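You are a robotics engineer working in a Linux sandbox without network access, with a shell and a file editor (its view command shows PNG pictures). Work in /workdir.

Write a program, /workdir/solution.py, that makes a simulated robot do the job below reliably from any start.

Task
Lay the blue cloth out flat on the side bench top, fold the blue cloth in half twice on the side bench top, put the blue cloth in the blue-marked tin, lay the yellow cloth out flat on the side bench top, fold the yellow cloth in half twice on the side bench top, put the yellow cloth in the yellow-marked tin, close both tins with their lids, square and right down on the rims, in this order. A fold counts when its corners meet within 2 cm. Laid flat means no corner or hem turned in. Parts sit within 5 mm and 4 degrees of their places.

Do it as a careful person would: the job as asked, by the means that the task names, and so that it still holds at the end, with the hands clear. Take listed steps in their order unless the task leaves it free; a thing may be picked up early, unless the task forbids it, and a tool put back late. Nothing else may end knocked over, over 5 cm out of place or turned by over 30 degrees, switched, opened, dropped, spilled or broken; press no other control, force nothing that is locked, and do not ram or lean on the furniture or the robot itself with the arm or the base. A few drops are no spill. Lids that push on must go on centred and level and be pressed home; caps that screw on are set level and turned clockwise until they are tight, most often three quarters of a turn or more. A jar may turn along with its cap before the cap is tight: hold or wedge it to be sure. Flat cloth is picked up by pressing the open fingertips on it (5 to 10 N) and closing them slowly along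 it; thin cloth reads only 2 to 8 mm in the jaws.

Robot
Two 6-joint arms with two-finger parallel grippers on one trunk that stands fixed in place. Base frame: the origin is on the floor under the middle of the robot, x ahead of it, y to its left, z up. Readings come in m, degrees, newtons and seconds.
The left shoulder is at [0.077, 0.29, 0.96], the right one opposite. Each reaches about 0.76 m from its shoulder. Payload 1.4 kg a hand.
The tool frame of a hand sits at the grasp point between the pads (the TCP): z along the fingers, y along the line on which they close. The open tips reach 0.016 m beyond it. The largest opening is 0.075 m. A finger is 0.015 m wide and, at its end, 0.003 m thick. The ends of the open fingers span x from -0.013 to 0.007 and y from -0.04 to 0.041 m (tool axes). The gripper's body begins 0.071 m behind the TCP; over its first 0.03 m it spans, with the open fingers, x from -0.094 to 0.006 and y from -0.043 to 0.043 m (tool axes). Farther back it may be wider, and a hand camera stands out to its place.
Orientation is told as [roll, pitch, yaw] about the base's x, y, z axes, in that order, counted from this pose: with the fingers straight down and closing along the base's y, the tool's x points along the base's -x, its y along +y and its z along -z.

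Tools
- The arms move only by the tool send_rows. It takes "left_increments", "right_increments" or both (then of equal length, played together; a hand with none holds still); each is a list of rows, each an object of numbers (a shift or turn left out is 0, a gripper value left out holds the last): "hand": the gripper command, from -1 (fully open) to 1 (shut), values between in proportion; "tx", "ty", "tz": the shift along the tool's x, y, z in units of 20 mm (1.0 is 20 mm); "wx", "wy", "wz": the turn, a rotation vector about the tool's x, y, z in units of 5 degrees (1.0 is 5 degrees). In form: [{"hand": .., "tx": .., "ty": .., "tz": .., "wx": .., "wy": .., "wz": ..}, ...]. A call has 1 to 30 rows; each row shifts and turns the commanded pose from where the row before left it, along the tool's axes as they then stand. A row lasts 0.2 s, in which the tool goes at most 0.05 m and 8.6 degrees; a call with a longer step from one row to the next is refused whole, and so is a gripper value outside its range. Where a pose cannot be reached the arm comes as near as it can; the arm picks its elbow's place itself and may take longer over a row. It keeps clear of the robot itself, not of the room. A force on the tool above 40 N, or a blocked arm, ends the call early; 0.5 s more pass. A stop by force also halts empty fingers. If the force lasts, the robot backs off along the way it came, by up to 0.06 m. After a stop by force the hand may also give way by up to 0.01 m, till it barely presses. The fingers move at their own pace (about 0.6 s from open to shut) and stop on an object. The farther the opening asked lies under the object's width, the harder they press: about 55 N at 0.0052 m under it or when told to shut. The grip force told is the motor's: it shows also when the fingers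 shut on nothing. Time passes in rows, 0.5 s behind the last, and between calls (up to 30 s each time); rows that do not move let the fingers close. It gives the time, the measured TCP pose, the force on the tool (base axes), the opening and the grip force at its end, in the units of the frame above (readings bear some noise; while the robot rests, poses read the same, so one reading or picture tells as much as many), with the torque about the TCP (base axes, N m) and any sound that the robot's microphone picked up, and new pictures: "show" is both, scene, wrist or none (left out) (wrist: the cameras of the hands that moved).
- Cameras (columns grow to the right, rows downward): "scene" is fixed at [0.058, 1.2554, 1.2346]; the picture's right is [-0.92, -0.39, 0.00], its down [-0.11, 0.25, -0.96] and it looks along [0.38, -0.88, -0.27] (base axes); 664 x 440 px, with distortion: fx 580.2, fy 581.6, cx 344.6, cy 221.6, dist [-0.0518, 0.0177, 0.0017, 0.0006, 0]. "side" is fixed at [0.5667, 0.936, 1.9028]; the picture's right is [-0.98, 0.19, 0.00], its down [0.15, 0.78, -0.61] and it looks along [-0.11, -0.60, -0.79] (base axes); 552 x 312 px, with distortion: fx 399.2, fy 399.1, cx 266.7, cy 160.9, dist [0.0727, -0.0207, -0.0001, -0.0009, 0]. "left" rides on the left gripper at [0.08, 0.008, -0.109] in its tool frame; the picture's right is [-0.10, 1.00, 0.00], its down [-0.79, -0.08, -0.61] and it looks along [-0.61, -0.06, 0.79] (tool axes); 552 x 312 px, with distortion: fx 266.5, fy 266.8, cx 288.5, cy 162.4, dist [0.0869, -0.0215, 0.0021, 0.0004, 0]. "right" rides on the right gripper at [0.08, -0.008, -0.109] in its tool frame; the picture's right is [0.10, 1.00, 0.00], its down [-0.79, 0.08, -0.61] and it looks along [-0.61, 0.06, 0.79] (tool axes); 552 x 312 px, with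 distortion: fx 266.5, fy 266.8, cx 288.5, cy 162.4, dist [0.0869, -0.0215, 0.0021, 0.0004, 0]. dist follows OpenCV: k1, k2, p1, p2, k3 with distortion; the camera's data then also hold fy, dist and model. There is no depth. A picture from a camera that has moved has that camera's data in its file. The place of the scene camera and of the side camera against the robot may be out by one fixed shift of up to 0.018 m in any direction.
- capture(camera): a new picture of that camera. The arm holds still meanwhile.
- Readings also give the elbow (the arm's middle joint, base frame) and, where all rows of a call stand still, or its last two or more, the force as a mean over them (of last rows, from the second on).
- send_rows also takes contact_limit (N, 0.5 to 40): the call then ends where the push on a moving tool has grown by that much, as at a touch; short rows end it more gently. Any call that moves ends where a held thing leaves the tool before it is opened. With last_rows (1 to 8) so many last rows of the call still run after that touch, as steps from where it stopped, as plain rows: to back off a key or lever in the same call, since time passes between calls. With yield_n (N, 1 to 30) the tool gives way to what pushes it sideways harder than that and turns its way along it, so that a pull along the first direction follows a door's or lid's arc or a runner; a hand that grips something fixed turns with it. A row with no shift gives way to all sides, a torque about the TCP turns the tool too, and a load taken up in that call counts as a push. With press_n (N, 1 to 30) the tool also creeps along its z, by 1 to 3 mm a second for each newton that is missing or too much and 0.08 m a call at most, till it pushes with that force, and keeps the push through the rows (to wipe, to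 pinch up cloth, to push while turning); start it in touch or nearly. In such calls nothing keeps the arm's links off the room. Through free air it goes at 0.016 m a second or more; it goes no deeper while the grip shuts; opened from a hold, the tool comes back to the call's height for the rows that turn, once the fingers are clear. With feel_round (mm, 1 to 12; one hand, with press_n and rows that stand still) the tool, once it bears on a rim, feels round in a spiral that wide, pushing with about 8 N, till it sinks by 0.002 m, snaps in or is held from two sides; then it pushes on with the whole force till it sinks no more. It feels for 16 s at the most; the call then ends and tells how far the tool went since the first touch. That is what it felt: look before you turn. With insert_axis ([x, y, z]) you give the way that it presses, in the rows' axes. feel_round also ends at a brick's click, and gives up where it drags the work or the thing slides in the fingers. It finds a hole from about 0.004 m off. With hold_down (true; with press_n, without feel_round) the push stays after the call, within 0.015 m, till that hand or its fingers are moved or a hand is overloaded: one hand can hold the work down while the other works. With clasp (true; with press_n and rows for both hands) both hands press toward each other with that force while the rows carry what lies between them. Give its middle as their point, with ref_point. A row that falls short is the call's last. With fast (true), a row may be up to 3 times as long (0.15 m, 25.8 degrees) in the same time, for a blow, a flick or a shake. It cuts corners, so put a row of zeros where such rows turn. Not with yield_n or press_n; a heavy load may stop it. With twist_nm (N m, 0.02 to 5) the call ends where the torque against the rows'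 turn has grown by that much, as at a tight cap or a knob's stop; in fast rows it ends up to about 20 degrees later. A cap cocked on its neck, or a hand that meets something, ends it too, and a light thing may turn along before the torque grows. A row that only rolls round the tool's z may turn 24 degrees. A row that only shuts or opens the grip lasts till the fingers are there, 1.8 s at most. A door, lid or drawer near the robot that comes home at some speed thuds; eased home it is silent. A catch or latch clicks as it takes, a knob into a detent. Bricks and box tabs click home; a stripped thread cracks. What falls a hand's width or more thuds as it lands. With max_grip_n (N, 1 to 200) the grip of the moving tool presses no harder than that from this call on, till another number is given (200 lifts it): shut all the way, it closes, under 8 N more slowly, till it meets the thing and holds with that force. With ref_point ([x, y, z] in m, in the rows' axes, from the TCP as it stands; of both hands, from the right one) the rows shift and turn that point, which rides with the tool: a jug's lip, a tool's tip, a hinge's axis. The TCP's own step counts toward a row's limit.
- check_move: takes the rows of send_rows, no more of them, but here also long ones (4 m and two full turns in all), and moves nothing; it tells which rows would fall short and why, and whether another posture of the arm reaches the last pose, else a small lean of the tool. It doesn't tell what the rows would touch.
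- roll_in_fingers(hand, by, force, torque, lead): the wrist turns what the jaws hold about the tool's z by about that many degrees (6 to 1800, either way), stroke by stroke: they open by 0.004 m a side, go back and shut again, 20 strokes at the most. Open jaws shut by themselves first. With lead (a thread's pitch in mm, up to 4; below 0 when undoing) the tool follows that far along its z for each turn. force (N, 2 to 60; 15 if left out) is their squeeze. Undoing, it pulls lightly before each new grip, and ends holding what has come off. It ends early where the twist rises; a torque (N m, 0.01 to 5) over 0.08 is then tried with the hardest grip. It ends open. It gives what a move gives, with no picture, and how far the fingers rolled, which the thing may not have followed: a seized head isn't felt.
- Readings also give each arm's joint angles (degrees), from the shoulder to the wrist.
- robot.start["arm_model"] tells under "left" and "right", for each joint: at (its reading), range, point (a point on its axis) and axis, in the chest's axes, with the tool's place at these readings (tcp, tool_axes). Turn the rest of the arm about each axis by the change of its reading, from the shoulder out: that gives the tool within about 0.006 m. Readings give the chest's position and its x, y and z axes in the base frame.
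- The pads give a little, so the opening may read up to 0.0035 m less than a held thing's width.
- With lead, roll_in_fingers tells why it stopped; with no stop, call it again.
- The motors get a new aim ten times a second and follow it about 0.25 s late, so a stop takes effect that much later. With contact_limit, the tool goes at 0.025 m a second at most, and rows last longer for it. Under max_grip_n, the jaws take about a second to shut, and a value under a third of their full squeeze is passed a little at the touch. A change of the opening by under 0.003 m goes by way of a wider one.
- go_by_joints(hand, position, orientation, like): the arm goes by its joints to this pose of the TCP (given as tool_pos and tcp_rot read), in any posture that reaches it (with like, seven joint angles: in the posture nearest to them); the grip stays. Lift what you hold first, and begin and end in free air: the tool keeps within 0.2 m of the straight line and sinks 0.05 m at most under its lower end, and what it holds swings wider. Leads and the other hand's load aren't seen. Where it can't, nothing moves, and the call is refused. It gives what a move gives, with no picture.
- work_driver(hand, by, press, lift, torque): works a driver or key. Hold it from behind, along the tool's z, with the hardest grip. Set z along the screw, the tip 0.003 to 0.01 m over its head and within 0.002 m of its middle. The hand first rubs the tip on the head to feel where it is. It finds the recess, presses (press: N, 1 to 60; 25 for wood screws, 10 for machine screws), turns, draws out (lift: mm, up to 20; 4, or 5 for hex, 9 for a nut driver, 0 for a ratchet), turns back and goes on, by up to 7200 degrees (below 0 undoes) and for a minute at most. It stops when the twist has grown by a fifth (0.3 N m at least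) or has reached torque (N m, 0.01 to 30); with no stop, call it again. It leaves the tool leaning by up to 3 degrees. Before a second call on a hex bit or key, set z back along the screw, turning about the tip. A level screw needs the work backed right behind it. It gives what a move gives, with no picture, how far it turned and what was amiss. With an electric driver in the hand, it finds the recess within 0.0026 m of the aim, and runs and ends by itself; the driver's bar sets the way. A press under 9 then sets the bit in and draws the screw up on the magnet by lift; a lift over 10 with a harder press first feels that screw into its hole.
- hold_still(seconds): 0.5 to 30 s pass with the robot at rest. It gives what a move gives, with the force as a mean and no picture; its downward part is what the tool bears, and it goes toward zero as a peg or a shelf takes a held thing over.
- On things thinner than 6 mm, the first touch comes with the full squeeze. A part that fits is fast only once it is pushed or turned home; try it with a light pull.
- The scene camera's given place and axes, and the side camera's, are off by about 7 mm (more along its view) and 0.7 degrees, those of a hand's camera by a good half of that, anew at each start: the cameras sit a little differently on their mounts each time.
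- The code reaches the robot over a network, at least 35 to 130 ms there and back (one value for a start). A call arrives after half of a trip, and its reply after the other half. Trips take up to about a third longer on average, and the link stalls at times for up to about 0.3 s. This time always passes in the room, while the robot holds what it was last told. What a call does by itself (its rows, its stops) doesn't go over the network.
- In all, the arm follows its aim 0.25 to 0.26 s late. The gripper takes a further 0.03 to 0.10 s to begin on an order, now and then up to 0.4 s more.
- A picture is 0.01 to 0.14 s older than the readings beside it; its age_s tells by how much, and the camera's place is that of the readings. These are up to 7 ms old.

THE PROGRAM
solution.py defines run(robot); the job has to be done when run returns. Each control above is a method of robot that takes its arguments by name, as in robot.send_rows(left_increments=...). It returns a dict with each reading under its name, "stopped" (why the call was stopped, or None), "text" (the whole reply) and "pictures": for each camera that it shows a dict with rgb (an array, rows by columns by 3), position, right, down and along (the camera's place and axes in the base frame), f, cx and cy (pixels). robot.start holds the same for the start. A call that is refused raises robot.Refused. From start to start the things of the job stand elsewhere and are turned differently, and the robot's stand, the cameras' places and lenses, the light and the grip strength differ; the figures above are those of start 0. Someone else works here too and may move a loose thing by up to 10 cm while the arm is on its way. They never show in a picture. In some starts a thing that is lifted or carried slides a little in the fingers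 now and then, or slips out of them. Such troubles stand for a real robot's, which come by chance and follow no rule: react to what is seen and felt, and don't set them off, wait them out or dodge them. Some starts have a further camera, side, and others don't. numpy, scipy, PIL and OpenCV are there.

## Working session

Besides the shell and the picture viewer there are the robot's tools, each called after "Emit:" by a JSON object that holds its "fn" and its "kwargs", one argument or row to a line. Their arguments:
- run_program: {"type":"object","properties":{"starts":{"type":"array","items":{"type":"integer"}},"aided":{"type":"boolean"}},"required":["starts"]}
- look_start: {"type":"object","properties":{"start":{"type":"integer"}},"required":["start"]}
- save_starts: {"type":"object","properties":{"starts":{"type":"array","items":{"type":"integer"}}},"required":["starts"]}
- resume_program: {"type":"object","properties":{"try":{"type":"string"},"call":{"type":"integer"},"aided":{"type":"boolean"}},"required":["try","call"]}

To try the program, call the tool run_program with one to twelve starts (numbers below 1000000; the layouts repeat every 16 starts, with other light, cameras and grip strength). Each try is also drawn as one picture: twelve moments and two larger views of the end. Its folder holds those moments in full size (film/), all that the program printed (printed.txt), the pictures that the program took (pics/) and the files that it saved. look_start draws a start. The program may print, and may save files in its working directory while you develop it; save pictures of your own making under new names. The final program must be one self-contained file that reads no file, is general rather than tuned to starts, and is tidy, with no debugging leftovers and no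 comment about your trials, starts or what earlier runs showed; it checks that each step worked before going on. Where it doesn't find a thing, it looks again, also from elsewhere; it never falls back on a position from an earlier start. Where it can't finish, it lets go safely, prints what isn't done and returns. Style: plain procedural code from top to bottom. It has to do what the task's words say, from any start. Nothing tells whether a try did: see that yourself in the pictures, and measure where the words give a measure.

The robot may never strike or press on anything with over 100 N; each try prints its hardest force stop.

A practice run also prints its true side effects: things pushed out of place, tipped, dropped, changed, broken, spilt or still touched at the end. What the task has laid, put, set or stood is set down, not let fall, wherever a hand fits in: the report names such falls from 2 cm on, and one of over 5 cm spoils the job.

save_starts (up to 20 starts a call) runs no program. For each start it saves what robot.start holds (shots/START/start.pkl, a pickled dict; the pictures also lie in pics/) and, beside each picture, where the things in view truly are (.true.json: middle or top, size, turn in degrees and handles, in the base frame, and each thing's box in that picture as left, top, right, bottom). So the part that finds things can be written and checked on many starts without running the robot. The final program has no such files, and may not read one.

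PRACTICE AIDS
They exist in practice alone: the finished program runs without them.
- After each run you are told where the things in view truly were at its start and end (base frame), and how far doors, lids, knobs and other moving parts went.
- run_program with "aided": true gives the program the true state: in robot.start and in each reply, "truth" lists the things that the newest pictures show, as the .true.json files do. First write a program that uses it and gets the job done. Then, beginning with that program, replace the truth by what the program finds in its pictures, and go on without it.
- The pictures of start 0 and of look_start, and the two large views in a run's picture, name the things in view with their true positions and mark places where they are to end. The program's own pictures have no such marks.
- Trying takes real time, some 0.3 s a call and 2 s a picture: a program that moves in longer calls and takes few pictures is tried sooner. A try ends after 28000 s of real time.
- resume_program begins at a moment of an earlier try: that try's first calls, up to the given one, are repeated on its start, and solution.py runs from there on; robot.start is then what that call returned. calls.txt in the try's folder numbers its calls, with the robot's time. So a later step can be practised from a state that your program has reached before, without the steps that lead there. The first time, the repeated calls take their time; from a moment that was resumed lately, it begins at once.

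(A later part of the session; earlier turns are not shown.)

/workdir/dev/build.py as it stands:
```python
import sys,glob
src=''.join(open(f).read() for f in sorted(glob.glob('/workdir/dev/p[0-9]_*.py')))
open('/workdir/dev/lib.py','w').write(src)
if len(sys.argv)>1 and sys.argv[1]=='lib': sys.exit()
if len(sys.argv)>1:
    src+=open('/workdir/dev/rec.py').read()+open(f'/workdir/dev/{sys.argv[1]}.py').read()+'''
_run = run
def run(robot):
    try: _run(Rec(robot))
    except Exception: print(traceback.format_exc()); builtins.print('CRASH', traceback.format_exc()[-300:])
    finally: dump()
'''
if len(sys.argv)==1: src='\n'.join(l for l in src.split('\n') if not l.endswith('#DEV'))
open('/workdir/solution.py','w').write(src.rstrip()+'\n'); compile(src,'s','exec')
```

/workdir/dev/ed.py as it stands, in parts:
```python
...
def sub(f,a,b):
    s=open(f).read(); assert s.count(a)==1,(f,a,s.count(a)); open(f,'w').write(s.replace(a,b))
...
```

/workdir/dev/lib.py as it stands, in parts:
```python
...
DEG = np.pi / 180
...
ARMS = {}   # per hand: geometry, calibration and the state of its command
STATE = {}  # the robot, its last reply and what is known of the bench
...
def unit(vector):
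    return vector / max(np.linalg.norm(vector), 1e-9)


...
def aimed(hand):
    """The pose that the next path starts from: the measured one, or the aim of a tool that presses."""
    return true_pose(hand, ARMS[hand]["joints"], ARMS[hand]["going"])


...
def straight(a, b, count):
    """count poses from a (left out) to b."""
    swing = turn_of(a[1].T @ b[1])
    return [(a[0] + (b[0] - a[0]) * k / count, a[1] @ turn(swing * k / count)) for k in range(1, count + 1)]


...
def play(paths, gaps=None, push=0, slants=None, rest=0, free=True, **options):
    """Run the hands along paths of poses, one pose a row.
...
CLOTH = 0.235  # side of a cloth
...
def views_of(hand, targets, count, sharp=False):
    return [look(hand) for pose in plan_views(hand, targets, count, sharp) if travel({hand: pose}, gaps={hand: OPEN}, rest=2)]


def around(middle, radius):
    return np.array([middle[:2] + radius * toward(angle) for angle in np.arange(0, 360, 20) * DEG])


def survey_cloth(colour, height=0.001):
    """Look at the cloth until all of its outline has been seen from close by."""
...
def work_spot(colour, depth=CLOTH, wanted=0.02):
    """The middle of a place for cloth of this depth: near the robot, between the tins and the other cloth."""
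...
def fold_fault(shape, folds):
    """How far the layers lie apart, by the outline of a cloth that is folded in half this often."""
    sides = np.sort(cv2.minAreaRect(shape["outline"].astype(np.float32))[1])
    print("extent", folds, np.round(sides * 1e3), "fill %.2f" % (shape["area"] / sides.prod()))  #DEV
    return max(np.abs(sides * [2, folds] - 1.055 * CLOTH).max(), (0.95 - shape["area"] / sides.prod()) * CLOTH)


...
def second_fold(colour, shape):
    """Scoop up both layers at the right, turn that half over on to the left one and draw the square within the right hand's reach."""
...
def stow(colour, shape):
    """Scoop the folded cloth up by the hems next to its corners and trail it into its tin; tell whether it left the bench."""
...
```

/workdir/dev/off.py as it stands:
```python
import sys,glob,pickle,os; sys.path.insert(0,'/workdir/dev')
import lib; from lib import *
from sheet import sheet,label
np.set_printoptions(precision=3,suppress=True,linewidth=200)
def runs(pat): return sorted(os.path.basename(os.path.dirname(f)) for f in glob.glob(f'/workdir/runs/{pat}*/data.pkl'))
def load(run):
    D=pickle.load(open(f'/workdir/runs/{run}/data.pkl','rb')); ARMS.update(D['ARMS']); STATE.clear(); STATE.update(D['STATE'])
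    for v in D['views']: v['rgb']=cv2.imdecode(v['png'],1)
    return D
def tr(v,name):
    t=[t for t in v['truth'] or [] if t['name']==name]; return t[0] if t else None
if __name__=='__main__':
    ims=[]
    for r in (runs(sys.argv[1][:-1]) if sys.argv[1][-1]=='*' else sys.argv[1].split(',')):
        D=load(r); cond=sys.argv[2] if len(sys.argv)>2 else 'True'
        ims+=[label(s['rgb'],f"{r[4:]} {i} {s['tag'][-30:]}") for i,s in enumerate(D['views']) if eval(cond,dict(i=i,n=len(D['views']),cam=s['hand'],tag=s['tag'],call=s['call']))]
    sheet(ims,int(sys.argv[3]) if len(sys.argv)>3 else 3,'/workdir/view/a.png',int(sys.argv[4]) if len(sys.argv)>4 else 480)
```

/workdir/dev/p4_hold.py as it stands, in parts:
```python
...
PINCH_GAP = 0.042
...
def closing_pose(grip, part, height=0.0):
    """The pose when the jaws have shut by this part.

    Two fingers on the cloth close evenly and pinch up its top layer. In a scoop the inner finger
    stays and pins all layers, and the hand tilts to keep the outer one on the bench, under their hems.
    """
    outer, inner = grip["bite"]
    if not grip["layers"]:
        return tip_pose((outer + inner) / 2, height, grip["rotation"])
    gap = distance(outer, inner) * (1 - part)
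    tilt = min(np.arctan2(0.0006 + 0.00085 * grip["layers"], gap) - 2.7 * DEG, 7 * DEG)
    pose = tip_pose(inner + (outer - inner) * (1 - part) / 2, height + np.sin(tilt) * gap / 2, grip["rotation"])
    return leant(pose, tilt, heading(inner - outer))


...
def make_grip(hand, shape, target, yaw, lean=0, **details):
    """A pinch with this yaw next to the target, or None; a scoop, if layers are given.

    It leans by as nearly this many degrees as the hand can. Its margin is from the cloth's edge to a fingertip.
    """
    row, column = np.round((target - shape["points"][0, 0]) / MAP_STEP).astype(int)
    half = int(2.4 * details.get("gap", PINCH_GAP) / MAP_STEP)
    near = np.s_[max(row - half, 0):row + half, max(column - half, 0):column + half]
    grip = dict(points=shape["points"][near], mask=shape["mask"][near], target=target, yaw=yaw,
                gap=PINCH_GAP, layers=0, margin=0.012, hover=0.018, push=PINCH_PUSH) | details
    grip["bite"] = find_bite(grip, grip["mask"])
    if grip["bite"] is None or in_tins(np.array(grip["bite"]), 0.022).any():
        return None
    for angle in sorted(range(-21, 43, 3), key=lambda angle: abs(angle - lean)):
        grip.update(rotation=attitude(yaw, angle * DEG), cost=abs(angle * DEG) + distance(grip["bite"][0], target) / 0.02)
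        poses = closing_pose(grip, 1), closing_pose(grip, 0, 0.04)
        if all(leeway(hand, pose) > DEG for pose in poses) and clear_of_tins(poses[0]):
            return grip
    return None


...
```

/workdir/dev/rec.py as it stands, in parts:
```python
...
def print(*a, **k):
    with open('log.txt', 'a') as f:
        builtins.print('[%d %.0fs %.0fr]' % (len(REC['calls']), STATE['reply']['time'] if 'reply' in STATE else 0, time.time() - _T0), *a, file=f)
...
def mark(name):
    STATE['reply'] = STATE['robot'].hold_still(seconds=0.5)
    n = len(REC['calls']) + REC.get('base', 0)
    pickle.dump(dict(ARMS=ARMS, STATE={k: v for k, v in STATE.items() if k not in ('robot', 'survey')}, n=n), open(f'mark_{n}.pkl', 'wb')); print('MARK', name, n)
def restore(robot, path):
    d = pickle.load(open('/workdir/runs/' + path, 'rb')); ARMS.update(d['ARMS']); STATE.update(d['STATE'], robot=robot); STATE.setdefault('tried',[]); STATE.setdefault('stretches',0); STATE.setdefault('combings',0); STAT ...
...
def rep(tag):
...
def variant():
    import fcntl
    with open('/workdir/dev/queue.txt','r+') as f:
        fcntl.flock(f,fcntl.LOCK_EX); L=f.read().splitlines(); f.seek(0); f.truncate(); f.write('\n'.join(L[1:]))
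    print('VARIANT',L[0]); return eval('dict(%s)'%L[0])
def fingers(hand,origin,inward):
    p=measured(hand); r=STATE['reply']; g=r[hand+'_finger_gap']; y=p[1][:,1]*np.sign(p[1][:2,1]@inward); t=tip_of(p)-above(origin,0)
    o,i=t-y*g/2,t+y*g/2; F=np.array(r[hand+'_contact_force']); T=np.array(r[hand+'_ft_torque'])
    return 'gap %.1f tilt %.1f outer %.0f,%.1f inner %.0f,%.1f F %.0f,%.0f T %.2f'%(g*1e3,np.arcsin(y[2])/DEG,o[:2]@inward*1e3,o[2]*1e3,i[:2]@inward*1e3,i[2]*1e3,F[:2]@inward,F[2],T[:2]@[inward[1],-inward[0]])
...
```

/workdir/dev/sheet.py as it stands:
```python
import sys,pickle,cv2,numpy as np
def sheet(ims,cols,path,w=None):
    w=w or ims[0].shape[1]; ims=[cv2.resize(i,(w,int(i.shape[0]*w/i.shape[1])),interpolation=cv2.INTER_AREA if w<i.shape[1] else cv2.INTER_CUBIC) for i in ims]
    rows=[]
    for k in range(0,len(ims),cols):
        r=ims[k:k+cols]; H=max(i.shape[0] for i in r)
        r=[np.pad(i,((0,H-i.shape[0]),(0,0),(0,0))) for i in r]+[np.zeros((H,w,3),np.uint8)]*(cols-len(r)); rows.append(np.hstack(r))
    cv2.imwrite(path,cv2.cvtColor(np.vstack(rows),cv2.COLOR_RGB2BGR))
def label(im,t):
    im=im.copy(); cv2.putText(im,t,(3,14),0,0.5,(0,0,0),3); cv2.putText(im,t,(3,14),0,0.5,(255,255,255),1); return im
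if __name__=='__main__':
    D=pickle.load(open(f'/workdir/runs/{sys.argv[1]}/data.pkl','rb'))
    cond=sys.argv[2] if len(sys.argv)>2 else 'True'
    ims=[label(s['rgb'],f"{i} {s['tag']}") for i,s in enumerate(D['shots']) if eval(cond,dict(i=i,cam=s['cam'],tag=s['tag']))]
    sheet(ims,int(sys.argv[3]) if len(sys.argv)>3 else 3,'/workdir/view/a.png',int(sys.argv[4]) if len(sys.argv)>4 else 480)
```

```bash
cd /workdir/dev; mkdir -p ../old; for f in p[1-8]_*.py; do cp $f ../old/${f%.py}_l.py; done; cat ed.py; cat O; cat t_t.py; python3 - <<'E'
from ed import *
sub('p4_hold.py','gap) - 2.7 * DEG, 7 * DEG)','gap) + grip["tilt"], 7 * DEG)')
sub('p4_hold.py','gap=PINCH_GAP, layers=0, margin=0.012,','gap=PINCH_GAP, layers=0, tilt=-2.7 * DEG, margin=0.012,')
E
cat > x_f2.py <<'E'

def OVER(): return False
V=dict(stow=0,sweep=1,tilt=-1.2,trace=0)
_shut_on=shut_on
def shut_on(grips):
    (hand,grip),=grips.items(); push=grip['push']; inward=unit(grip['bite'][1]-grip['bite'][0])
    if V['sweep']:
        grip['tilt']=-3.5*DEG; p=closing_pose(grip,0)
        play({hand:straight(aimed(hand),p,5)+[p]*2},push=[0]*5+[push/2,push],rest=1,free=False)
        for t in list(np.arange(-3.5,2.1,.5))+list(np.arange(1.5,-3,-.5)):
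            grip['tilt']=t*DEG; play({hand:[closing_pose(grip,0)]},push=push,rest=1,free=False); print('rock',t,fingers(hand,grip['bite'][1],inward))
    grip['tilt']=V['tilt']*DEG
    return _shut_on(grips)
def run(robot):
    V.update(variant()); restore(robot,V['at']); shape=STATE['shape']; colour=STATE['colour']; rep('start')
    if not second_fold(colour,shape): return
    if V['stow']:
        shape=survey_cloth(colour); STATE['shape']=shape; fold_fault(shape,2); mark('two')
        if stow(colour,shape): views_of('right',around(STATE['tins'][colour],0.08),2,True)
E
python3 build.py x_f2; echo "at='082_start3/mark_196.pkl'" > queue.txt; ls ../runs/082_start3/*.pkl; grep -n -A22 "MARK round 196" ../runs/082_start3/log.txt | cut -c1-220
```

```text
import re
def sub(f,a,b):
    s=open(f).read(); assert s.count(a)==1,(f,a,s.count(a)); open(f,'w').write(s.replace(a,b))
def fn(f,name,new):
    s=open(f).read(); m=re.search(r'^def %s\(.*?(?=^\S|\Z)'%name,s,re.S|re.M); assert m,name
    open(f,'w').write((s[:m.start()]+(new.strip('\n')+'\n\n\n' if new else '')+s[m.end():]).rstrip('\n')+'\n')
#!/usr/bin/env python3
import sys,re
for s in sys.argv[2:]:
    out='== '+s
    for l in open(f'/workdir/runs/{sys.argv[1]}_start{s}/log.txt'):
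        m=re.match(r'\[(\d+) (\d+)s \d+r\] *(.*)',l)
        if not m: out+='\n'+l.rstrip() if 'Error' in l else ''; continue
        t=re.sub(r'\[ +','[',re.sub(r' +',' ',re.sub(r'\.(?=[ \]])','',m[3]))).replace('-0 ','0 ')
        if t.startswith('state'):
            a=float(t.split()[2]); out+=('\n' if a>.78 else ' |')+'%s S%.0f'%(int(m[1])+1,a*100)+(' z'+t.split(' z ')[1] if a>.78 else '')
        elif t.startswith('flat?'):
            g=re.findall(r'\[(.*?)\]',t); out+=' w%d a[%s] g[%s]'%(max(map(int,g[0].split())),g[1],g[2])
        elif t.startswith('plan'): out+=' P%s/%.0f'%(t.split()[2].replace('-1','-').replace('1','+'),float(t.split()[4]))
        elif "isn't where" in t: out+=' IS'+''.join(x[0] for x in t.split()[-2:])
        elif t.startswith('stroked'): out+=' str'
        elif t.startswith('pinch '): out+=' '+t.split()[1][0]+t.split('gap ')[1].split()[0]
        elif t=='laid': out+=' L'
        elif t.startswith('comb'): out+=' comb'+t.split()[1]
        elif t.startswith(('fold1','drawn','stowed')): out+='\n   '+t.split(' top')[0]
        elif t.startswith(('no stance','extent','left behind','in tin','laid back','COLOUR','lid corners','NOTE','not done','all steps')): out+=' '+t.replace('extent','E').replace('left behind','LB')
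        elif 'cut short' in t and 'left the tool' not in t: out+=' CUT'+('F' if 'force' in t else 'R')
    print(out)
from off import *
I=lambda v:','.join('%d'%round(x*1e3) for x in v)
rows=[]
for r in sum([runs(p) for p in sys.argv[1].split(',')],[]):
    D=pickle.load(open(f'/workdir/runs/{r}/data.pkl','rb')); V=D['views']; ARMS.update(D['ARMS']); STATE.update(D['STATE']); C=D['calls']; on=0
    if 'fix' not in D['STATE']: continue
    R,tt=STATE['fix']
    for v in V:
        t=v['colour'] and tr(v,v['colour']+' cloth')
        if not t: continue
        c=np.array(t['own_corners'])-[0,0,.73]; c[:,:2]=c[:,:2]@R.T+tt
        if v['tag']=='state' and not on: f=c
        if v['tag']=='fold1':
            o=np.argsort(c[:,1])[:2]; top,bot=o[np.argsort(f[o,0])]; on=1; head=r[1:3]+':'+r[9:]+v['colour'][0]+' z%d'%(f[bot,2]*1e3); s=''; base=np.argsort(c[:,1])[2:]
        if not on: continue
        k=v['call']-1
        while C[k]['name']!='send_rows': k-=1
        o=C[k]['out']; tip=tip_of(true_pose('left',solve('left',read_pose(o,'left')),0))-[0,0,STATE['bench_z']]
        if v['tag']=='state': s=' b-t%d'%((c[top]-c[bot])[1]*1e3); k0=k
        if v['tag']=='pinched': s+=' cut%d g%.1f B%s T%s'%(sum(bool(x['out'].get('stopped')) for x in C[k0:k]),o['left_finger_gap']*1e3,I((c[bot]-tip)[1:]),I((c[top]-tip)[1:]))
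        if v['tag']=='peeled': s+=' | g%.1f B%s T%s'%(o['left_finger_gap']*1e3,I((c[bot]-tip)[1:]),I((c[top]-tip)[1:]))
        if v['tag']=='off': s+=' | B%s T%s'%(I((c[bot]-c[base].mean(0))[1:]),I((c[top]-c[base].mean(0))[1:]))
        if v['tag']=='laid back': rows.append((-1,head+s+' BACK'))
        if v['tag']=='fold2': s+=' | B%s T%s'%(I((c[bot]-c[base].mean(0))[1:]),I((c[top]-c[base].mean(0))[1:])); on=0; rows.append(((c[bot]-c[top])[1],head+s))
for a,s in sorted(rows): print(s)
../runs/082_start3/data.pkl
../runs/082_start3/mark_127.pkl
../runs/082_start3/mark_158.pkl
../runs/082_start3/mark_196.pkl
../runs/082_start3/mark_244.pkl
../runs/082_start3/mark_296.pkl
../runs/082_start3/mark_332.pkl
../runs/082_start3/mark_363.pkl
../runs/082_start3/mark_422.pkl
../runs/082_start3/mark_467.pkl
../runs/082_start3/mark_508.pkl
../runs/082_start3/mark_534.pkl
../runs/082_start3/mark_574.pkl
../runs/082_start3/mark_626.pkl
../runs/082_start3/mark_678.pkl
../runs/082_start3/mark_68.pkl
../runs/082_start3/mark_692.pkl
../runs/082_start3/mark_725.pkl
../runs/082_start3/mark_798.pkl
../runs/082_start3/mark_81.pkl
30:[196 375s 559r] MARK round 196
31-[196 375s 559r] extent 1 [124. 247.] fill 0.99
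32-[199 381s 562r]    follow [1 0] 0.98
33-[206 394s 577r]   pinch left [ 0.37 -0.05] yaw 2 lean 0 corner 2 off 42 gap 2.3 tilt 8.3 outer 4,-1.2 inner 6,-0.9 F -5,8 T 0.03
34-[208 396s 580r] pinched pairs 5 [330,194,1]+[-4,-3,0] 14 [349,-15,14]+[-8,-11,2] top 26 0.46 [367,-17,8]2.3
35-[210 399s 586r] left behind 0 264
36-[211 399s 587r] peeled pairs 4 [331,195,1]+[-3,-2,0] 13 [345,38,81]+[-11,-5,5] top 92 0.37 [365,36,75]2.3
37-[213 402s 596r]    follow [1 3] 0.95
38-[214 402s 597r] over all 81 at [332,172] [[1,28,1],[5,-28,55],[-6,-26,61],[-1,26,1]] top 84 0.28 [357,138,51]2.3
39-[215 404s 600r] NOTE track [ 3. -0.] [1. 3.]
40-[218 408s 606r] off all 27 at [338,195] [[-5,5,1],[8,-15,14],[5,6,12],[-8,3,1]] top 29 0.27
41-[222 414s 613r] fold2 all 25 at [337,197] [[-5,4,1],[8,-14,12],[4,9,5],[-8,2,1]] top 27 0.27 [349,188,48]0.0
42-[229 424s 627r] drawn all 22 at [342,95] [[-3,4,1],[4,-13,11],[6,8,5],[-6,1,1]] top 27 0.27 [395,6,1]0.0
43-[243 447s 649r] state open 0.27 top 25 sides [ 4. 21. 22. 14.] diag [11. 20.] z [ 1. 11.  5.  1.]
44-[244 448s 650r] MARK round 244
45-[244 448s 650r] extent 2 [125. 127.] fill 0.95
46-[246 454s 653r] extent corner s0.79 d20 r17
47-[253 470s 662r] tins moved [-2.  0.] 0.0 [0.248 0.37  0.262 0.393]
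48-[256 475s 665r]    follow [1 4] 0.96
49-[262 489s 684r] move cut short: stopped in row 30 (right hand): the held thing left the tool; the commanded pose is now the measured one
50-[265 492s 691r]   pinch right [0.38 0.09] yaw -6 lean 15 corner 3 off 20 gap 6.7 tilt 7.0 outer -4,1.4 inner 2,2.2 F -5,12 T -0.00
51-[267 494s 697r] pinched all 50 at [353,66] [[-7,5,9],[-3,-13,41],[5,-6,56],[4,13,20]] top 56 0.21 [378,46,8]3.8
52-[269 497s 704r] left behind 0 264
```

Emit:
{"fn": "resume_program", "kwargs": {
  "try": "082_start3",
  "call": 196,
  "aided": true
}}

```text
start 3: the program ran to its end; ended at 448 s after 57 calls; force stops 0; side effects: none; picture: runs/083_start3/film.png
truly, at the start (base frame, m): blue cloth middle [0.424, 0.277, 0.746], its own corners [[0.38, 0.375, 0.731], [0.444, 0.299, 0.731], [0.45, 0.131, 0.749], [0.364, 0.331, 0.731]], 36% lying open; side bench top top [0.534, -0.04, 0.73], turned -90.0 degrees; blue-marked tin top [0.404, -0.22, 0.733], turned -90.0 degrees; yellow cloth middle [0.658, 0.287, 0.741], its own corners [[0.542, 0.34, 0.734], [0.587, 0.294, 0.731], [0.758, 0.257, 0.731], [0.744, 0.356, 0.731]], 39% lying open; yellow-marked tin top [0.586, -0.22, 0.733], turned -90.0 degrees; square tin lid middle [0.422, -0.431, 0.747], turned -99.0 degrees; square tin lid middle [0.666, -0.428, 0.747], turned -169.0 degrees; strapped tin pair middle [0.495, -0.22, 0.75], turned -90.0 degrees
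truly, at the end (base frame, m): blue cloth middle [0.393, 0.031, 0.734], its own corners [[0.349, 0.096, 0.731], [0.345, 0.091, 0.736], [0.349, 0.105, 0.732], [0.347, 0.095, 0.731]], 27% lying open; side bench top top [0.534, -0.04, 0.73], turned -90.0 degrees; blue-marked tin top [0.404, -0.22, 0.733], turned -90.0 degrees; yellow cloth middle [0.658, 0.287, 0.741], its own corners [[0.542, 0.34, 0.734], [0.587, 0.294, 0.731], [0.758, 0.257, 0.731], [0.744, 0.356, 0.731]], 39% lying open; yellow-marked tin top [0.586, -0.22, 0.733], turned -90.0 degrees; square tin lid middle [0.422, -0.431, 0.747], turned -99.0 degrees; square tin lid middle [0.666, -0.428, 0.747], turned -169.0 degrees; strapped tin pair middle [0.495, -0.22, 0.75], turned -90.0 degrees
```

```bash
cd /workdir/runs; cat $(ls -d */ | tail -1)log.txt | cut -c1-200
```

```text
[0 0s 617r] VARIANT at='082_start3/mark_196.pkl'
[1 375s 618r] start pairs 5 [334,198,1]+[-5,-2,0] 9 [342,-44,5]+[-5,-6,4] top 14 0.52
[4 381s 624r]    follow [1 0] 0.98
[10 390s 636r] rock -3.5 gap 44.7 tilt -0.3 outer -43,-1.1 inner 1,-1.3 F -2,13 T 0.37
[11 391s 639r] rock -3.0 gap 44.9 tilt 0.0 outer -43,-1.2 inner 1,-1.2 F 1,9 T 0.19
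[12 392s 642r] rock -2.5 gap 44.9 tilt 0.8 outer -43,-1.9 inner 2,-1.2 F 1,9 T 0.20
[13 393s 645r] rock -2.0 gap 44.9 tilt 0.8 outer -43,-1.9 inner 2,-1.2 F 2,9 T 0.20
[14 394s 647r] rock -1.5 gap 44.9 tilt 1.8 outer -43,-2.5 inner 2,-1.2 F 2,9 T 0.13
[15 394s 650r] rock -1.0 gap 44.9 tilt 2.1 outer -43,-2.7 inner 2,-1.0 F 3,8 T -0.05
[16 396s 653r] rock -0.5 gap 44.9 tilt 2.3 outer -43,-2.7 inner 1,-0.9 F 4,8 T -0.14
[17 396s 656r] rock 0.0 gap 44.9 tilt 2.8 outer -44,-2.5 inner 1,-0.3 F 2,9 T -0.21
[18 397s 658r] rock 0.5 gap 44.9 tilt 3.0 outer -44,-2.5 inner 1,-0.1 F 3,9 T -0.20
[19 398s 661r] rock 1.0 gap 44.9 tilt 3.6 outer -44,-2.5 inner 1,0.4 F 3,9 T -0.22
[20 399s 664r] rock 1.5 gap 44.9 tilt 3.8 outer -44,-2.5 inner 1,0.5 F 3,8 T -0.17
[21 400s 667r] rock 2.0 gap 44.9 tilt 4.7 outer -44,-2.5 inner 1,1.2 F 3,9 T -0.24
[22 401s 670r] rock 1.5 gap 44.9 tilt 4.3 outer -44,-2.3 inner 1,1.1 F -2,7 T -0.09
[23 402s 672r] rock 1.0 gap 44.9 tilt 4.1 outer -44,-2.5 inner 1,0.8 F -2,8 T -0.15
[24 403s 675r] rock 0.5 gap 44.9 tilt 3.2 outer -43,-2.4 inner 1,0.1 F -2,9 T -0.18
[25 404s 677r] rock 0.0 gap 44.9 tilt 2.8 outer -43,-2.3 inner 1,-0.1 F -2,8 T -0.12
[26 405s 680r] rock -0.5 gap 44.9 tilt 2.3 outer -43,-2.3 inner 2,-0.5 F -2,8 T -0.04
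[27 406s 683r] rock -1.0 gap 44.9 tilt 2.1 outer -43,-2.3 inner 2,-0.6 F -4,7 T 0.22
[28 407s 686r] rock -1.5 gap 44.9 tilt 1.9 outer -43,-2.2 inner 2,-0.7 F -3,8 T 0.23
[29 408s 689r] rock -2.0 gap 44.9 tilt 1.2 outer -43,-1.9 inner 1,-0.9 F -4,7 T 0.21
[30 409s 692r] rock -2.5 gap 44.9 tilt 1.0 outer -43,-1.8 inner 2,-1.0 F -4,8 T 0.25
[33 417s 722r]   pinch left [ 0.37 -0.05] yaw 2 lean 0 corner 1 off 29 gap 2.0 tilt 7.9 outer 4,-1.3 inner 6,-1.0 F -5,9 T 0.02
[35 419s 731r] pinched pairs 4 [331,192,1]+[-4,-2,0] 35 [361,-25,17]+[-12,22,24] top 41 0.46 [369,-15,8]2.0
[37 421s 741r] left behind 0 264
[38 421s 742r] peeled pairs 4 [334,199,1]+[-4,-2,0] 35 [355,26,85]+[-16,23,21] top 106 0.39 [363,34,74]2.0
[40 425s 758r]    follow [2 4] 0.90
[41 425s 759r] over all 94 at [337,178] [[-1,26,1],[12,-40,67],[-8,-12,66],[-3,25,1]] top 85 0.27 [358,137,51]2.3
[42 427s 767r] NOTE track [ 3. -1.] [2. 4.]
[45 431s 779r] off all 26 at [336,203] [[0,1,1],[1,-12,15],[1,10,1],[-2,1,1]] top 27 0.26
[49 436s 794r] fold2 all 15 at [334,205] [[2,-1,1],[-2,-6,6],[1,8,2],[0,-1,1]] top 20 0.27 [351,187,47]0.0
[56 446s 817r] drawn all 16 at [340,105] [[2,0,1],[-2,-7,6],[1,9,2],[0,-2,1]] top 21 0.27 [399,6,1]0.0
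[57 448s 821r] cpu 1
```

```bash
cd /workdir/dev; cat off.py | head -40; cat crop.py big.py; python3 t_t.py '082*,081*' | cut -c1-170
```

```text
import sys,glob,pickle,os; sys.path.insert(0,'/workdir/dev')
import lib; from lib import *
from sheet import sheet,label
np.set_printoptions(precision=3,suppress=True,linewidth=200)
def runs(pat): return sorted(os.path.basename(os.path.dirname(f)) for f in glob.glob(f'/workdir/runs/{pat}*/data.pkl'))
def load(run):
    D=pickle.load(open(f'/workdir/runs/{run}/data.pkl','rb')); ARMS.update(D['ARMS']); STATE.clear(); STATE.update(D['STATE'])
    for v in D['views']: v['rgb']=cv2.imdecode(v['png'],1)
    return D
def tr(v,name):
    t=[t for t in v['truth'] or [] if t['name']==name]; return t[0] if t else None
if __name__=='__main__':
    ims=[]
    for r in (runs(sys.argv[1][:-1]) if sys.argv[1][-1]=='*' else sys.argv[1].split(',')):
        D=load(r); cond=sys.argv[2] if len(sys.argv)>2 else 'True'
        ims+=[label(s['rgb'],f"{r[4:]} {i} {s['tag'][-30:]}") for i,s in enumerate(D['views']) if eval(cond,dict(i=i,n=len(D['views']),cam=s['hand'],tag=s['tag'],call=s['call']))]
    sheet(ims,int(sys.argv[3]) if len(sys.argv)>3 else 3,'/workdir/view/a.png',int(sys.argv[4]) if len(sys.argv)>4 else 480)
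from off import *
ims=[]
for r in runs(sys.argv[1]):
    D=load(r)
    for i,v in enumerate(D['views']):
        if eval(sys.argv[2],dict(r=r,i=i,tag=v['tag'],cam=v['hand'])):
            c,w=project(v,tip_of(v['tool'])).astype(int); h=int(sys.argv[5]) if len(sys.argv)>5 else 80
            ims.append(label(cv2.resize(np.clip(v['rgb'][max(w-h,0):w+h,c-h:c+h]*1.5,0,255).astype(np.uint8),(320,320),interpolation=cv2.INTER_CUBIC),r[9:]+' '+v['tag'][-20:]))
sheet(ims,int(sys.argv[3]),'/workdir/view/a.png',int(sys.argv[4]))
from off import *
# big.py RUN cond cols px [w h]: wide crops round the fingertips
ims=[]
for r in sum([runs(p) for p in sys.argv[1].split(',')],[]):
    D=load(r)
    for i,v in enumerate(D['views']):
        if v['hand'] in HANDS and eval(sys.argv[2],dict(r=r,i=i,tag=v['tag'],cam=v['hand'],call=v['call'],col=v.get('colour'))):
            c,w=project(v,tip_of(v['tool'])).astype(int); a,b=(int(x) for x in sys.argv[5:7]) if len(sys.argv)>5 else (160,70)
            im=v['rgb'][max(w-b-20,0):w+b-20,c-a:c+a].astype(float); im*=200/np.percentile(im.max(2),90)
            ims.append(label(cv2.resize(np.clip(im,0,255).astype(np.uint8),(640,640*b//a),interpolation=cv2.INTER_CUBIC),r[:4]+r[9:]+' %d '%v['call']+v['tag'][-20:]))
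sheet(ims,int(sys.argv[3]),'/workdir/view/a.png',int(sys.argv[4]))
82:23y z10 b-t-10 cut0 g1.8 B-7,-4 T-2,24 | g1.8 B-65,-70 T5,26 BACK
82:5y z1 b-t0 cut0 g1.8 B-20,0 T-5,13 | g1.8 B-78,-63 T-3,15 BACK
82:20y z2 b-t-10 cut0 g1.9 B2,10 T0,5 | g1.9 B4,10 T2,6 | B-58,2 T-18,13 | B-60,1 T-2,9
82:23y z10 b-t-12 cut0 g2.2 B0,11 T12,15 | g2.2 B5,12 T14,20 | B-22,11 T2,-1 | B-21,0 T12,-1
82:3b z1 b-t-6 cut0 g2.3 B1,5 T-10,7 | g2.3 B2,6 T-3,11 | B-19,13 T2,11 | B-17,11 T6,4
82:10y z1 b-t-6 cut0 g2.1 B1,-3 T0,16 | g2.1 B2,-4 T3,16 | B-20,6 T0,12 | B-19,5 T3,8
82:25y z6 b-t8 cut0 g2.0 B-2,9 T-2,17 | g2.0 B0,9 T1,17 | B-32,24 T-14,3 | B-25,17 T-8,2
82:3b z1 b-t0 cut1 g2.0 B-10,12 T-2,33 | g2.0 B0,15 T10,32 | B-20,9 T-4,4 | B-20,7 T-4,4
82:12b z1 b-t1 cut0 g3.1 B-1,0 T-5,3 | g3.1 B0,2 T-3,5 | B-19,18 T-5,18 | B-6,11 T6,13
82:1b z1 b-t-5 cut0 g2.5 B-10,0 T-7,0 | g2.5 B-9,1 T-6,2 | B-20,22 T-12,15 | B-14,13 T-3,8
82:10b z20 b-t0 cut0 g2.9 B-3,-3 T-8,0 | g2.9 B-3,-2 T-8,1 | B-26,16 T-4,14 | B-6,12 T3,7
82:8b z8 b-t3 cut0 g3.2 B-1,8 T-5,0 | g3.2 B0,9 T-5,1 | B-16,17 T-13,19 | B-16,17 T-7,14
82:8b z1 b-t-3 cut0 g2.4 B-8,12 T0,3 | g2.4 B-5,13 T2,4 | B-12,6 T-18,10 | B-8,2 T-5,9
82:5y z1 b-t4 cut0 g2.9 B0,20 T0,25 | g2.7 B2,21 T2,25 | B-14,15 T-8,10 | B-5,10 T-3,5
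82:5b z1 b-t9 cut0 g3.2 B0,0 T-5,2 | g3.2 B0,0 T-5,3 | B-9,12 T-6,13 | B-7,9 T-4,10
82:1b z1 b-t4 cut0 g3.1 B-5,-4 T-9,19 | g3.1 B-4,-3 T-2,21 | B-19,19 T-8,13 | B-5,10 T-3,10
82:31y z6 b-t2 cut0 g2.7 B0,10 T0,9 | g2.7 B2,11 T2,9 | B-11,12 T-25,5 | B-2,10 T-3,6
```

```bash
cd /workdir/runs; for d in 079_* 080_* 081_* 082_*; do awk -v d=$d '/ drawn all/{dr=$6} /pinch right.*corner/{g=$0; sub(/.*gap /,"",g); split(g,G," ")} / pinched all/{p=$0; sub(/.*pinched all [0-9]+ at [^ ]+ /,"",p)} / off all/{o=$6} / stowed all/{s=$0; sub(/.*stowed all /,"",s); sub(/ at [^ ]+/,"",s); sub(/ 0\.[0-9]+ .*/,"",s); sub(/ top.*\]/," g",p); print d, "bench",dr,"g0",G[1],p,"off",o,"->",s}' $d/log.txt; done
```

```text
079_start13 bench 15 g0 6.2 [[-1,-8,39],[1,-2,40],[-1,4,29],[2,6,23]] g2.7 off 22 -> 18 [[-2,-5,20],[-1,-2,19],[0,3,5],[3,3,5]] top 21
079_start16 bench 22 g0 2.2 [[-1,-4,1],[-3,-6,1],[-1,10,5],[6,-1,14]] g2.1 off 27 -> 27 [[8,-6,4],[10,-8,5],[-13,6,5],[-5,8,7]] top 24
079_start18 bench 17 g0 8.2 [[1,5,13],[2,2,29],[-8,-12,37],[6,6,10]] g3.9 off 22 -> 13 [[3,2,7],[-3,-1,14],[-4,-4,13],[4,3,6]] top 21
079_start19 bench 42 g0 5.0 [[-1,5,7],[0,-22,21],[3,5,21],[-3,13,19]] g4.0 off 44 -> 29 [[1,8,5],[-1,-19,18],[3,4,7],[-4,7,5]] top 34
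079_start2 bench 19 g0 2.9 [[-1,-1,47],[-7,-4,43],[3,4,32],[5,2,28]] g2.6 off 16 -> 18 [[-3,8,13],[-5,1,12],[2,-5,5],[6,-5,4]] top 25
079_start4 bench 29 g0 2.6 [[-3,-2,22],[4,-3,29],[-9,0,1],[9,5,1]] g2.4 off 40 -> 44 [[-9,14,33],[0,12,26],[0,-13,5],[9,-14,5]] top 33
079_start7 bench 29 g0 2.7 [[0,-12,54],[0,-10,51],[-5,12,35],[5,9,15]] g2.7 off 30 -> 27 [[-7,0,15],[-5,5,17],[-2,3,5],[15,-9,6]] top 22
080_start14 bench 20 g0 3.4 [[7,14,18],[4,2,8],[-10,-11,40],[-2,-5,43]] g3.2 off 22 -> 16 [[3,4,10],[6,1,8],[-3,-3,18],[-5,-2,19]] top 23
080_start15 bench 16 g0 7.2 [[-11,12,2],[0,13,16],[7,-11,49],[4,-15,59]] g3.2 off 40 -> 23 [[-9,-1,5],[1,1,12],[6,0,16],[3,0,25]] top 31
081_start13 bench 13 g0 3.9 [[6,8,2],[-8,-14,40],[-8,-4,38],[11,9,9]] g3.9 off 31 -> 15 [[4,2,5],[-3,-6,16],[-2,-1,10],[1,4,6]] top 26
082_start1 bench 23 g0 3.1 [[-3,1,18],[-12,0,42],[10,2,52],[5,-3,24]] g3.1 off 26 -> 28 [[-2,1,8],[-15,-8,13],[5,4,24],[11,2,11]] top 36
082_start1 bench 11 g0 2.5 [[-1,2,24],[1,9,17],[-4,-8,40],[4,-2,37]] g2.5 off 17 -> 12 [[2,1,6],[0,-6,5],[-3,2,14],[0,2,14]] top 27
082_start10 bench 15 g0 7.3 [[10,12,38],[-2,4,22],[-11,-16,47],[3,0,52]] g2.5 off 23 -> 17 [[2,5,7],[3,-5,5],[-9,-4,17],[3,5,8]] top 23
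082_start10 bench 22 g0 2.7 [[-2,-1,42],[-5,-7,42],[4,4,19],[3,3,19]] g2.7 off 27 -> 24 [[5,8,15],[-8,-12,11],[6,1,5],[-2,4,8]] top 26
082_start12 bench 18 g0 6.6 [[-5,-15,38],[2,-3,46],[-4,1,33],[6,16,12]] g2.7 off 22 -> 20 [[3,2,19],[5,3,21],[-5,-5,6],[-3,0,5]] top 23
082_start23 bench 41 g0 6.8 [[5,5,20],[-16,-1,21],[10,4,16],[0,-8,52]] g3.0 off 32 -> 32 [[13,3,5],[-15,-10,9],[8,-5,5],[-6,12,7]] top 36
082_start25 bench 35 g0 3.2 [[6,5,30],[-10,-5,23],[-2,-7,42],[5,7,22]] g3.2 off 42 -> 39 [[4,12,5],[-4,-7,13],[13,-2,35],[-12,-2,5]] top 35
082_start3 bench 22 g0 6.7 [[-7,5,9],[-3,-13,41],[5,-6,56],[4,13,20]] g3.8 off 28 -> 30 [[2,0,5],[-2,-3,21],[1,3,35],[-1,0,5]] top 35
082_start3 bench 23 g0 2.9 [[6,-1,46],[-13,-3,18],[3,8,26],[4,-3,50]] g2.9 off 31 -> 23 [[0,4,6],[-5,-12,5],[0,4,5],[4,5,18]] top 33
082_start31 bench 13 g0 5.1 [[-5,5,33],[8,-14,51],[0,5,27],[-3,5,32]] g5.4 off 27 -> 10 [[-2,0,9],[3,-1,15],[1,-1,5],[-1,1,7]] top 24
082_start5 bench 12 g0 2.9 [[-8,-11,41],[6,0,50],[5,12,28],[-3,-1,11]] g2.9 off 30 -> 19 [[-2,-1,20],[0,4,15],[3,6,13],[-2,-10,5]] top 20
082_start5 bench 22 g0 2.9 [[-7,0,36],[-4,-3,41],[13,-7,41],[-1,11,2]] g2.9 off 21 -> 20 [[-10,-1,5],[-3,3,9],[6,4,18],[7,-7,5]] top 41
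082_start8 bench 23 g0 8.0 [[1,13,4],[-13,-1,41],[1,-11,53],[10,-2,32]] g3.6 off 36 -> 28 [[1,0,5],[-10,-2,14],[8,2,32],[1,1,22]] top 35
082_start8 bench 25 g0 3.2 [[2,-21,30],[-9,-6,28],[-2,12,25],[10,14,8]] g3.2 off 34 -> 30 [[4,-10,29],[-5,-1,17],[-1,8,5],[2,2,5]] top 29
```

```bash
cd /workdir/dev; python3 build.py lib; cat > t_v.py <<'E'
from off import *
seen={}
for f in sorted(glob.glob('/workdir/runs/0[6-8]*_start*/mark_*.pkl'),key=lambda f:(int(f.split('_')[-1][:-4]))):
    s=int(f.split('start')[1].split('/')[0]); n=int(f.split('_')[-1][:-4])
    if n>80 or s in seen: continue
    d=pickle.load(open(f,'rb')); ARMS.update(d['ARMS']); STATE.clear(); STATE.update(d['STATE'])
    if len(STATE['cloths'])<2: continue
    o=STATE['cloths']['yellow']
    seen[s]='%d L%d flat %s fold %s yellow x %.2f-%.2f y %.2f-%.2f tins y %.2f base %s near %.2f'%(s,s%16,work_spot('blue'),work_spot('blue',CLOTH/2,.04),o[:,0].min(),o[:,0].max(),o[:,1].min(),o[:,1].max(),STATE['tins']['blue'][1],ARMS['left']['base'][:2],STATE['near'])
L=set()
for s in sorted(seen,key=lambda s:(s%16,s)):
    if s%16 not in L: print(seen[s]); L.add(s%16)
E
python3 t_v.py
```

```text
0 L0 flat [0.423 0.063] fold [0.405 0.063] yellow x 0.55-0.72 y 0.24-0.38 tins y -0.22 base [0.06 0.3 ] near 0.27
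1 L1 flat [0.414 0.111] fold [0.405 0.111] yellow x 0.54-0.72 y 0.21-0.36 tins y -0.17 base [0.06 0.3 ] near 0.26
2 L2 flat [0.405 0.066] fold [0.405 0.066] yellow x 0.43-0.65 y 0.29-0.41 tins y -0.22 base [0.06 0.3 ] near 0.21
3 L3 flat [0.42  0.074] fold [0.405 0.074] yellow x 0.54-0.76 y 0.22-0.36 tins y -0.21 base [0.06 0.3 ] near 0.26
4 L4 flat [0.405 0.079] fold [0.405 0.079] yellow x 0.41-0.60 y 0.23-0.35 tins y -0.17 base [0.06 0.3 ] near 0.16
5 L5 flat [0.405 0.063] fold [0.405 0.063] yellow x 0.45-0.68 y 0.26-0.36 tins y -0.22 base [0.06 0.3 ] near 0.18
6 L6 flat [ 0.437 -0.056] fold [0.405 0.04 ] yellow x 0.52-0.66 y 0.09-0.26 tins y -0.32 base [0.06 0.3 ] near 0.28
7 L7 flat [0.405 0.071] fold [0.405 0.071] yellow x 0.48-0.69 y 0.28-0.42 tins y -0.21 base [0.06 0.3 ] near 0.20
8 L8 flat [0.405 0.036] fold [0.405 0.044] yellow x 0.41-0.63 y 0.19-0.30 tins y -0.22 base [0.06 0.3 ] near 0.17
9 L9 flat [0.425 0.026] fold [0.405 0.04 ] yellow x 0.58-0.77 y 0.14-0.29 tins y -0.26 base [0.06 0.3 ] near 0.27
10 L10 flat [0.405 0.042] fold [0.405 0.056] yellow x 0.39-0.60 y 0.20-0.32 tins y -0.22 base [0.06 0.3 ] near 0.21
11 L11 flat [0.423 0.003] fold [0.405 0.04 ] yellow x 0.55-0.74 y 0.10-0.22 tins y -0.32 base [0.06 0.3 ] near 0.27
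12 L12 flat [0.405 0.065] fold [0.405 0.065] yellow x 0.48-0.68 y 0.19-0.35 tins y -0.22 base [0.06 0.3 ] near 0.04
13 L13 flat [0.417 0.02 ] fold [0.405 0.04 ] yellow x 0.54-0.77 y 0.14-0.29 tins y -0.32 base [0.06 0.3 ] near 0.26
14 L14 flat [0.405 0.095] fold [0.405 0.108] yellow x 0.48-0.68 y 0.21-0.36 tins y -0.17 base [0.06 0.3 ] near 0.19
15 L15 flat [0.405 0.07 ] fold [0.405 0.07 ] yellow x 0.41-0.60 y 0.23-0.39 tins y -0.21 base [0.06 0.3 ] near 0.21
```

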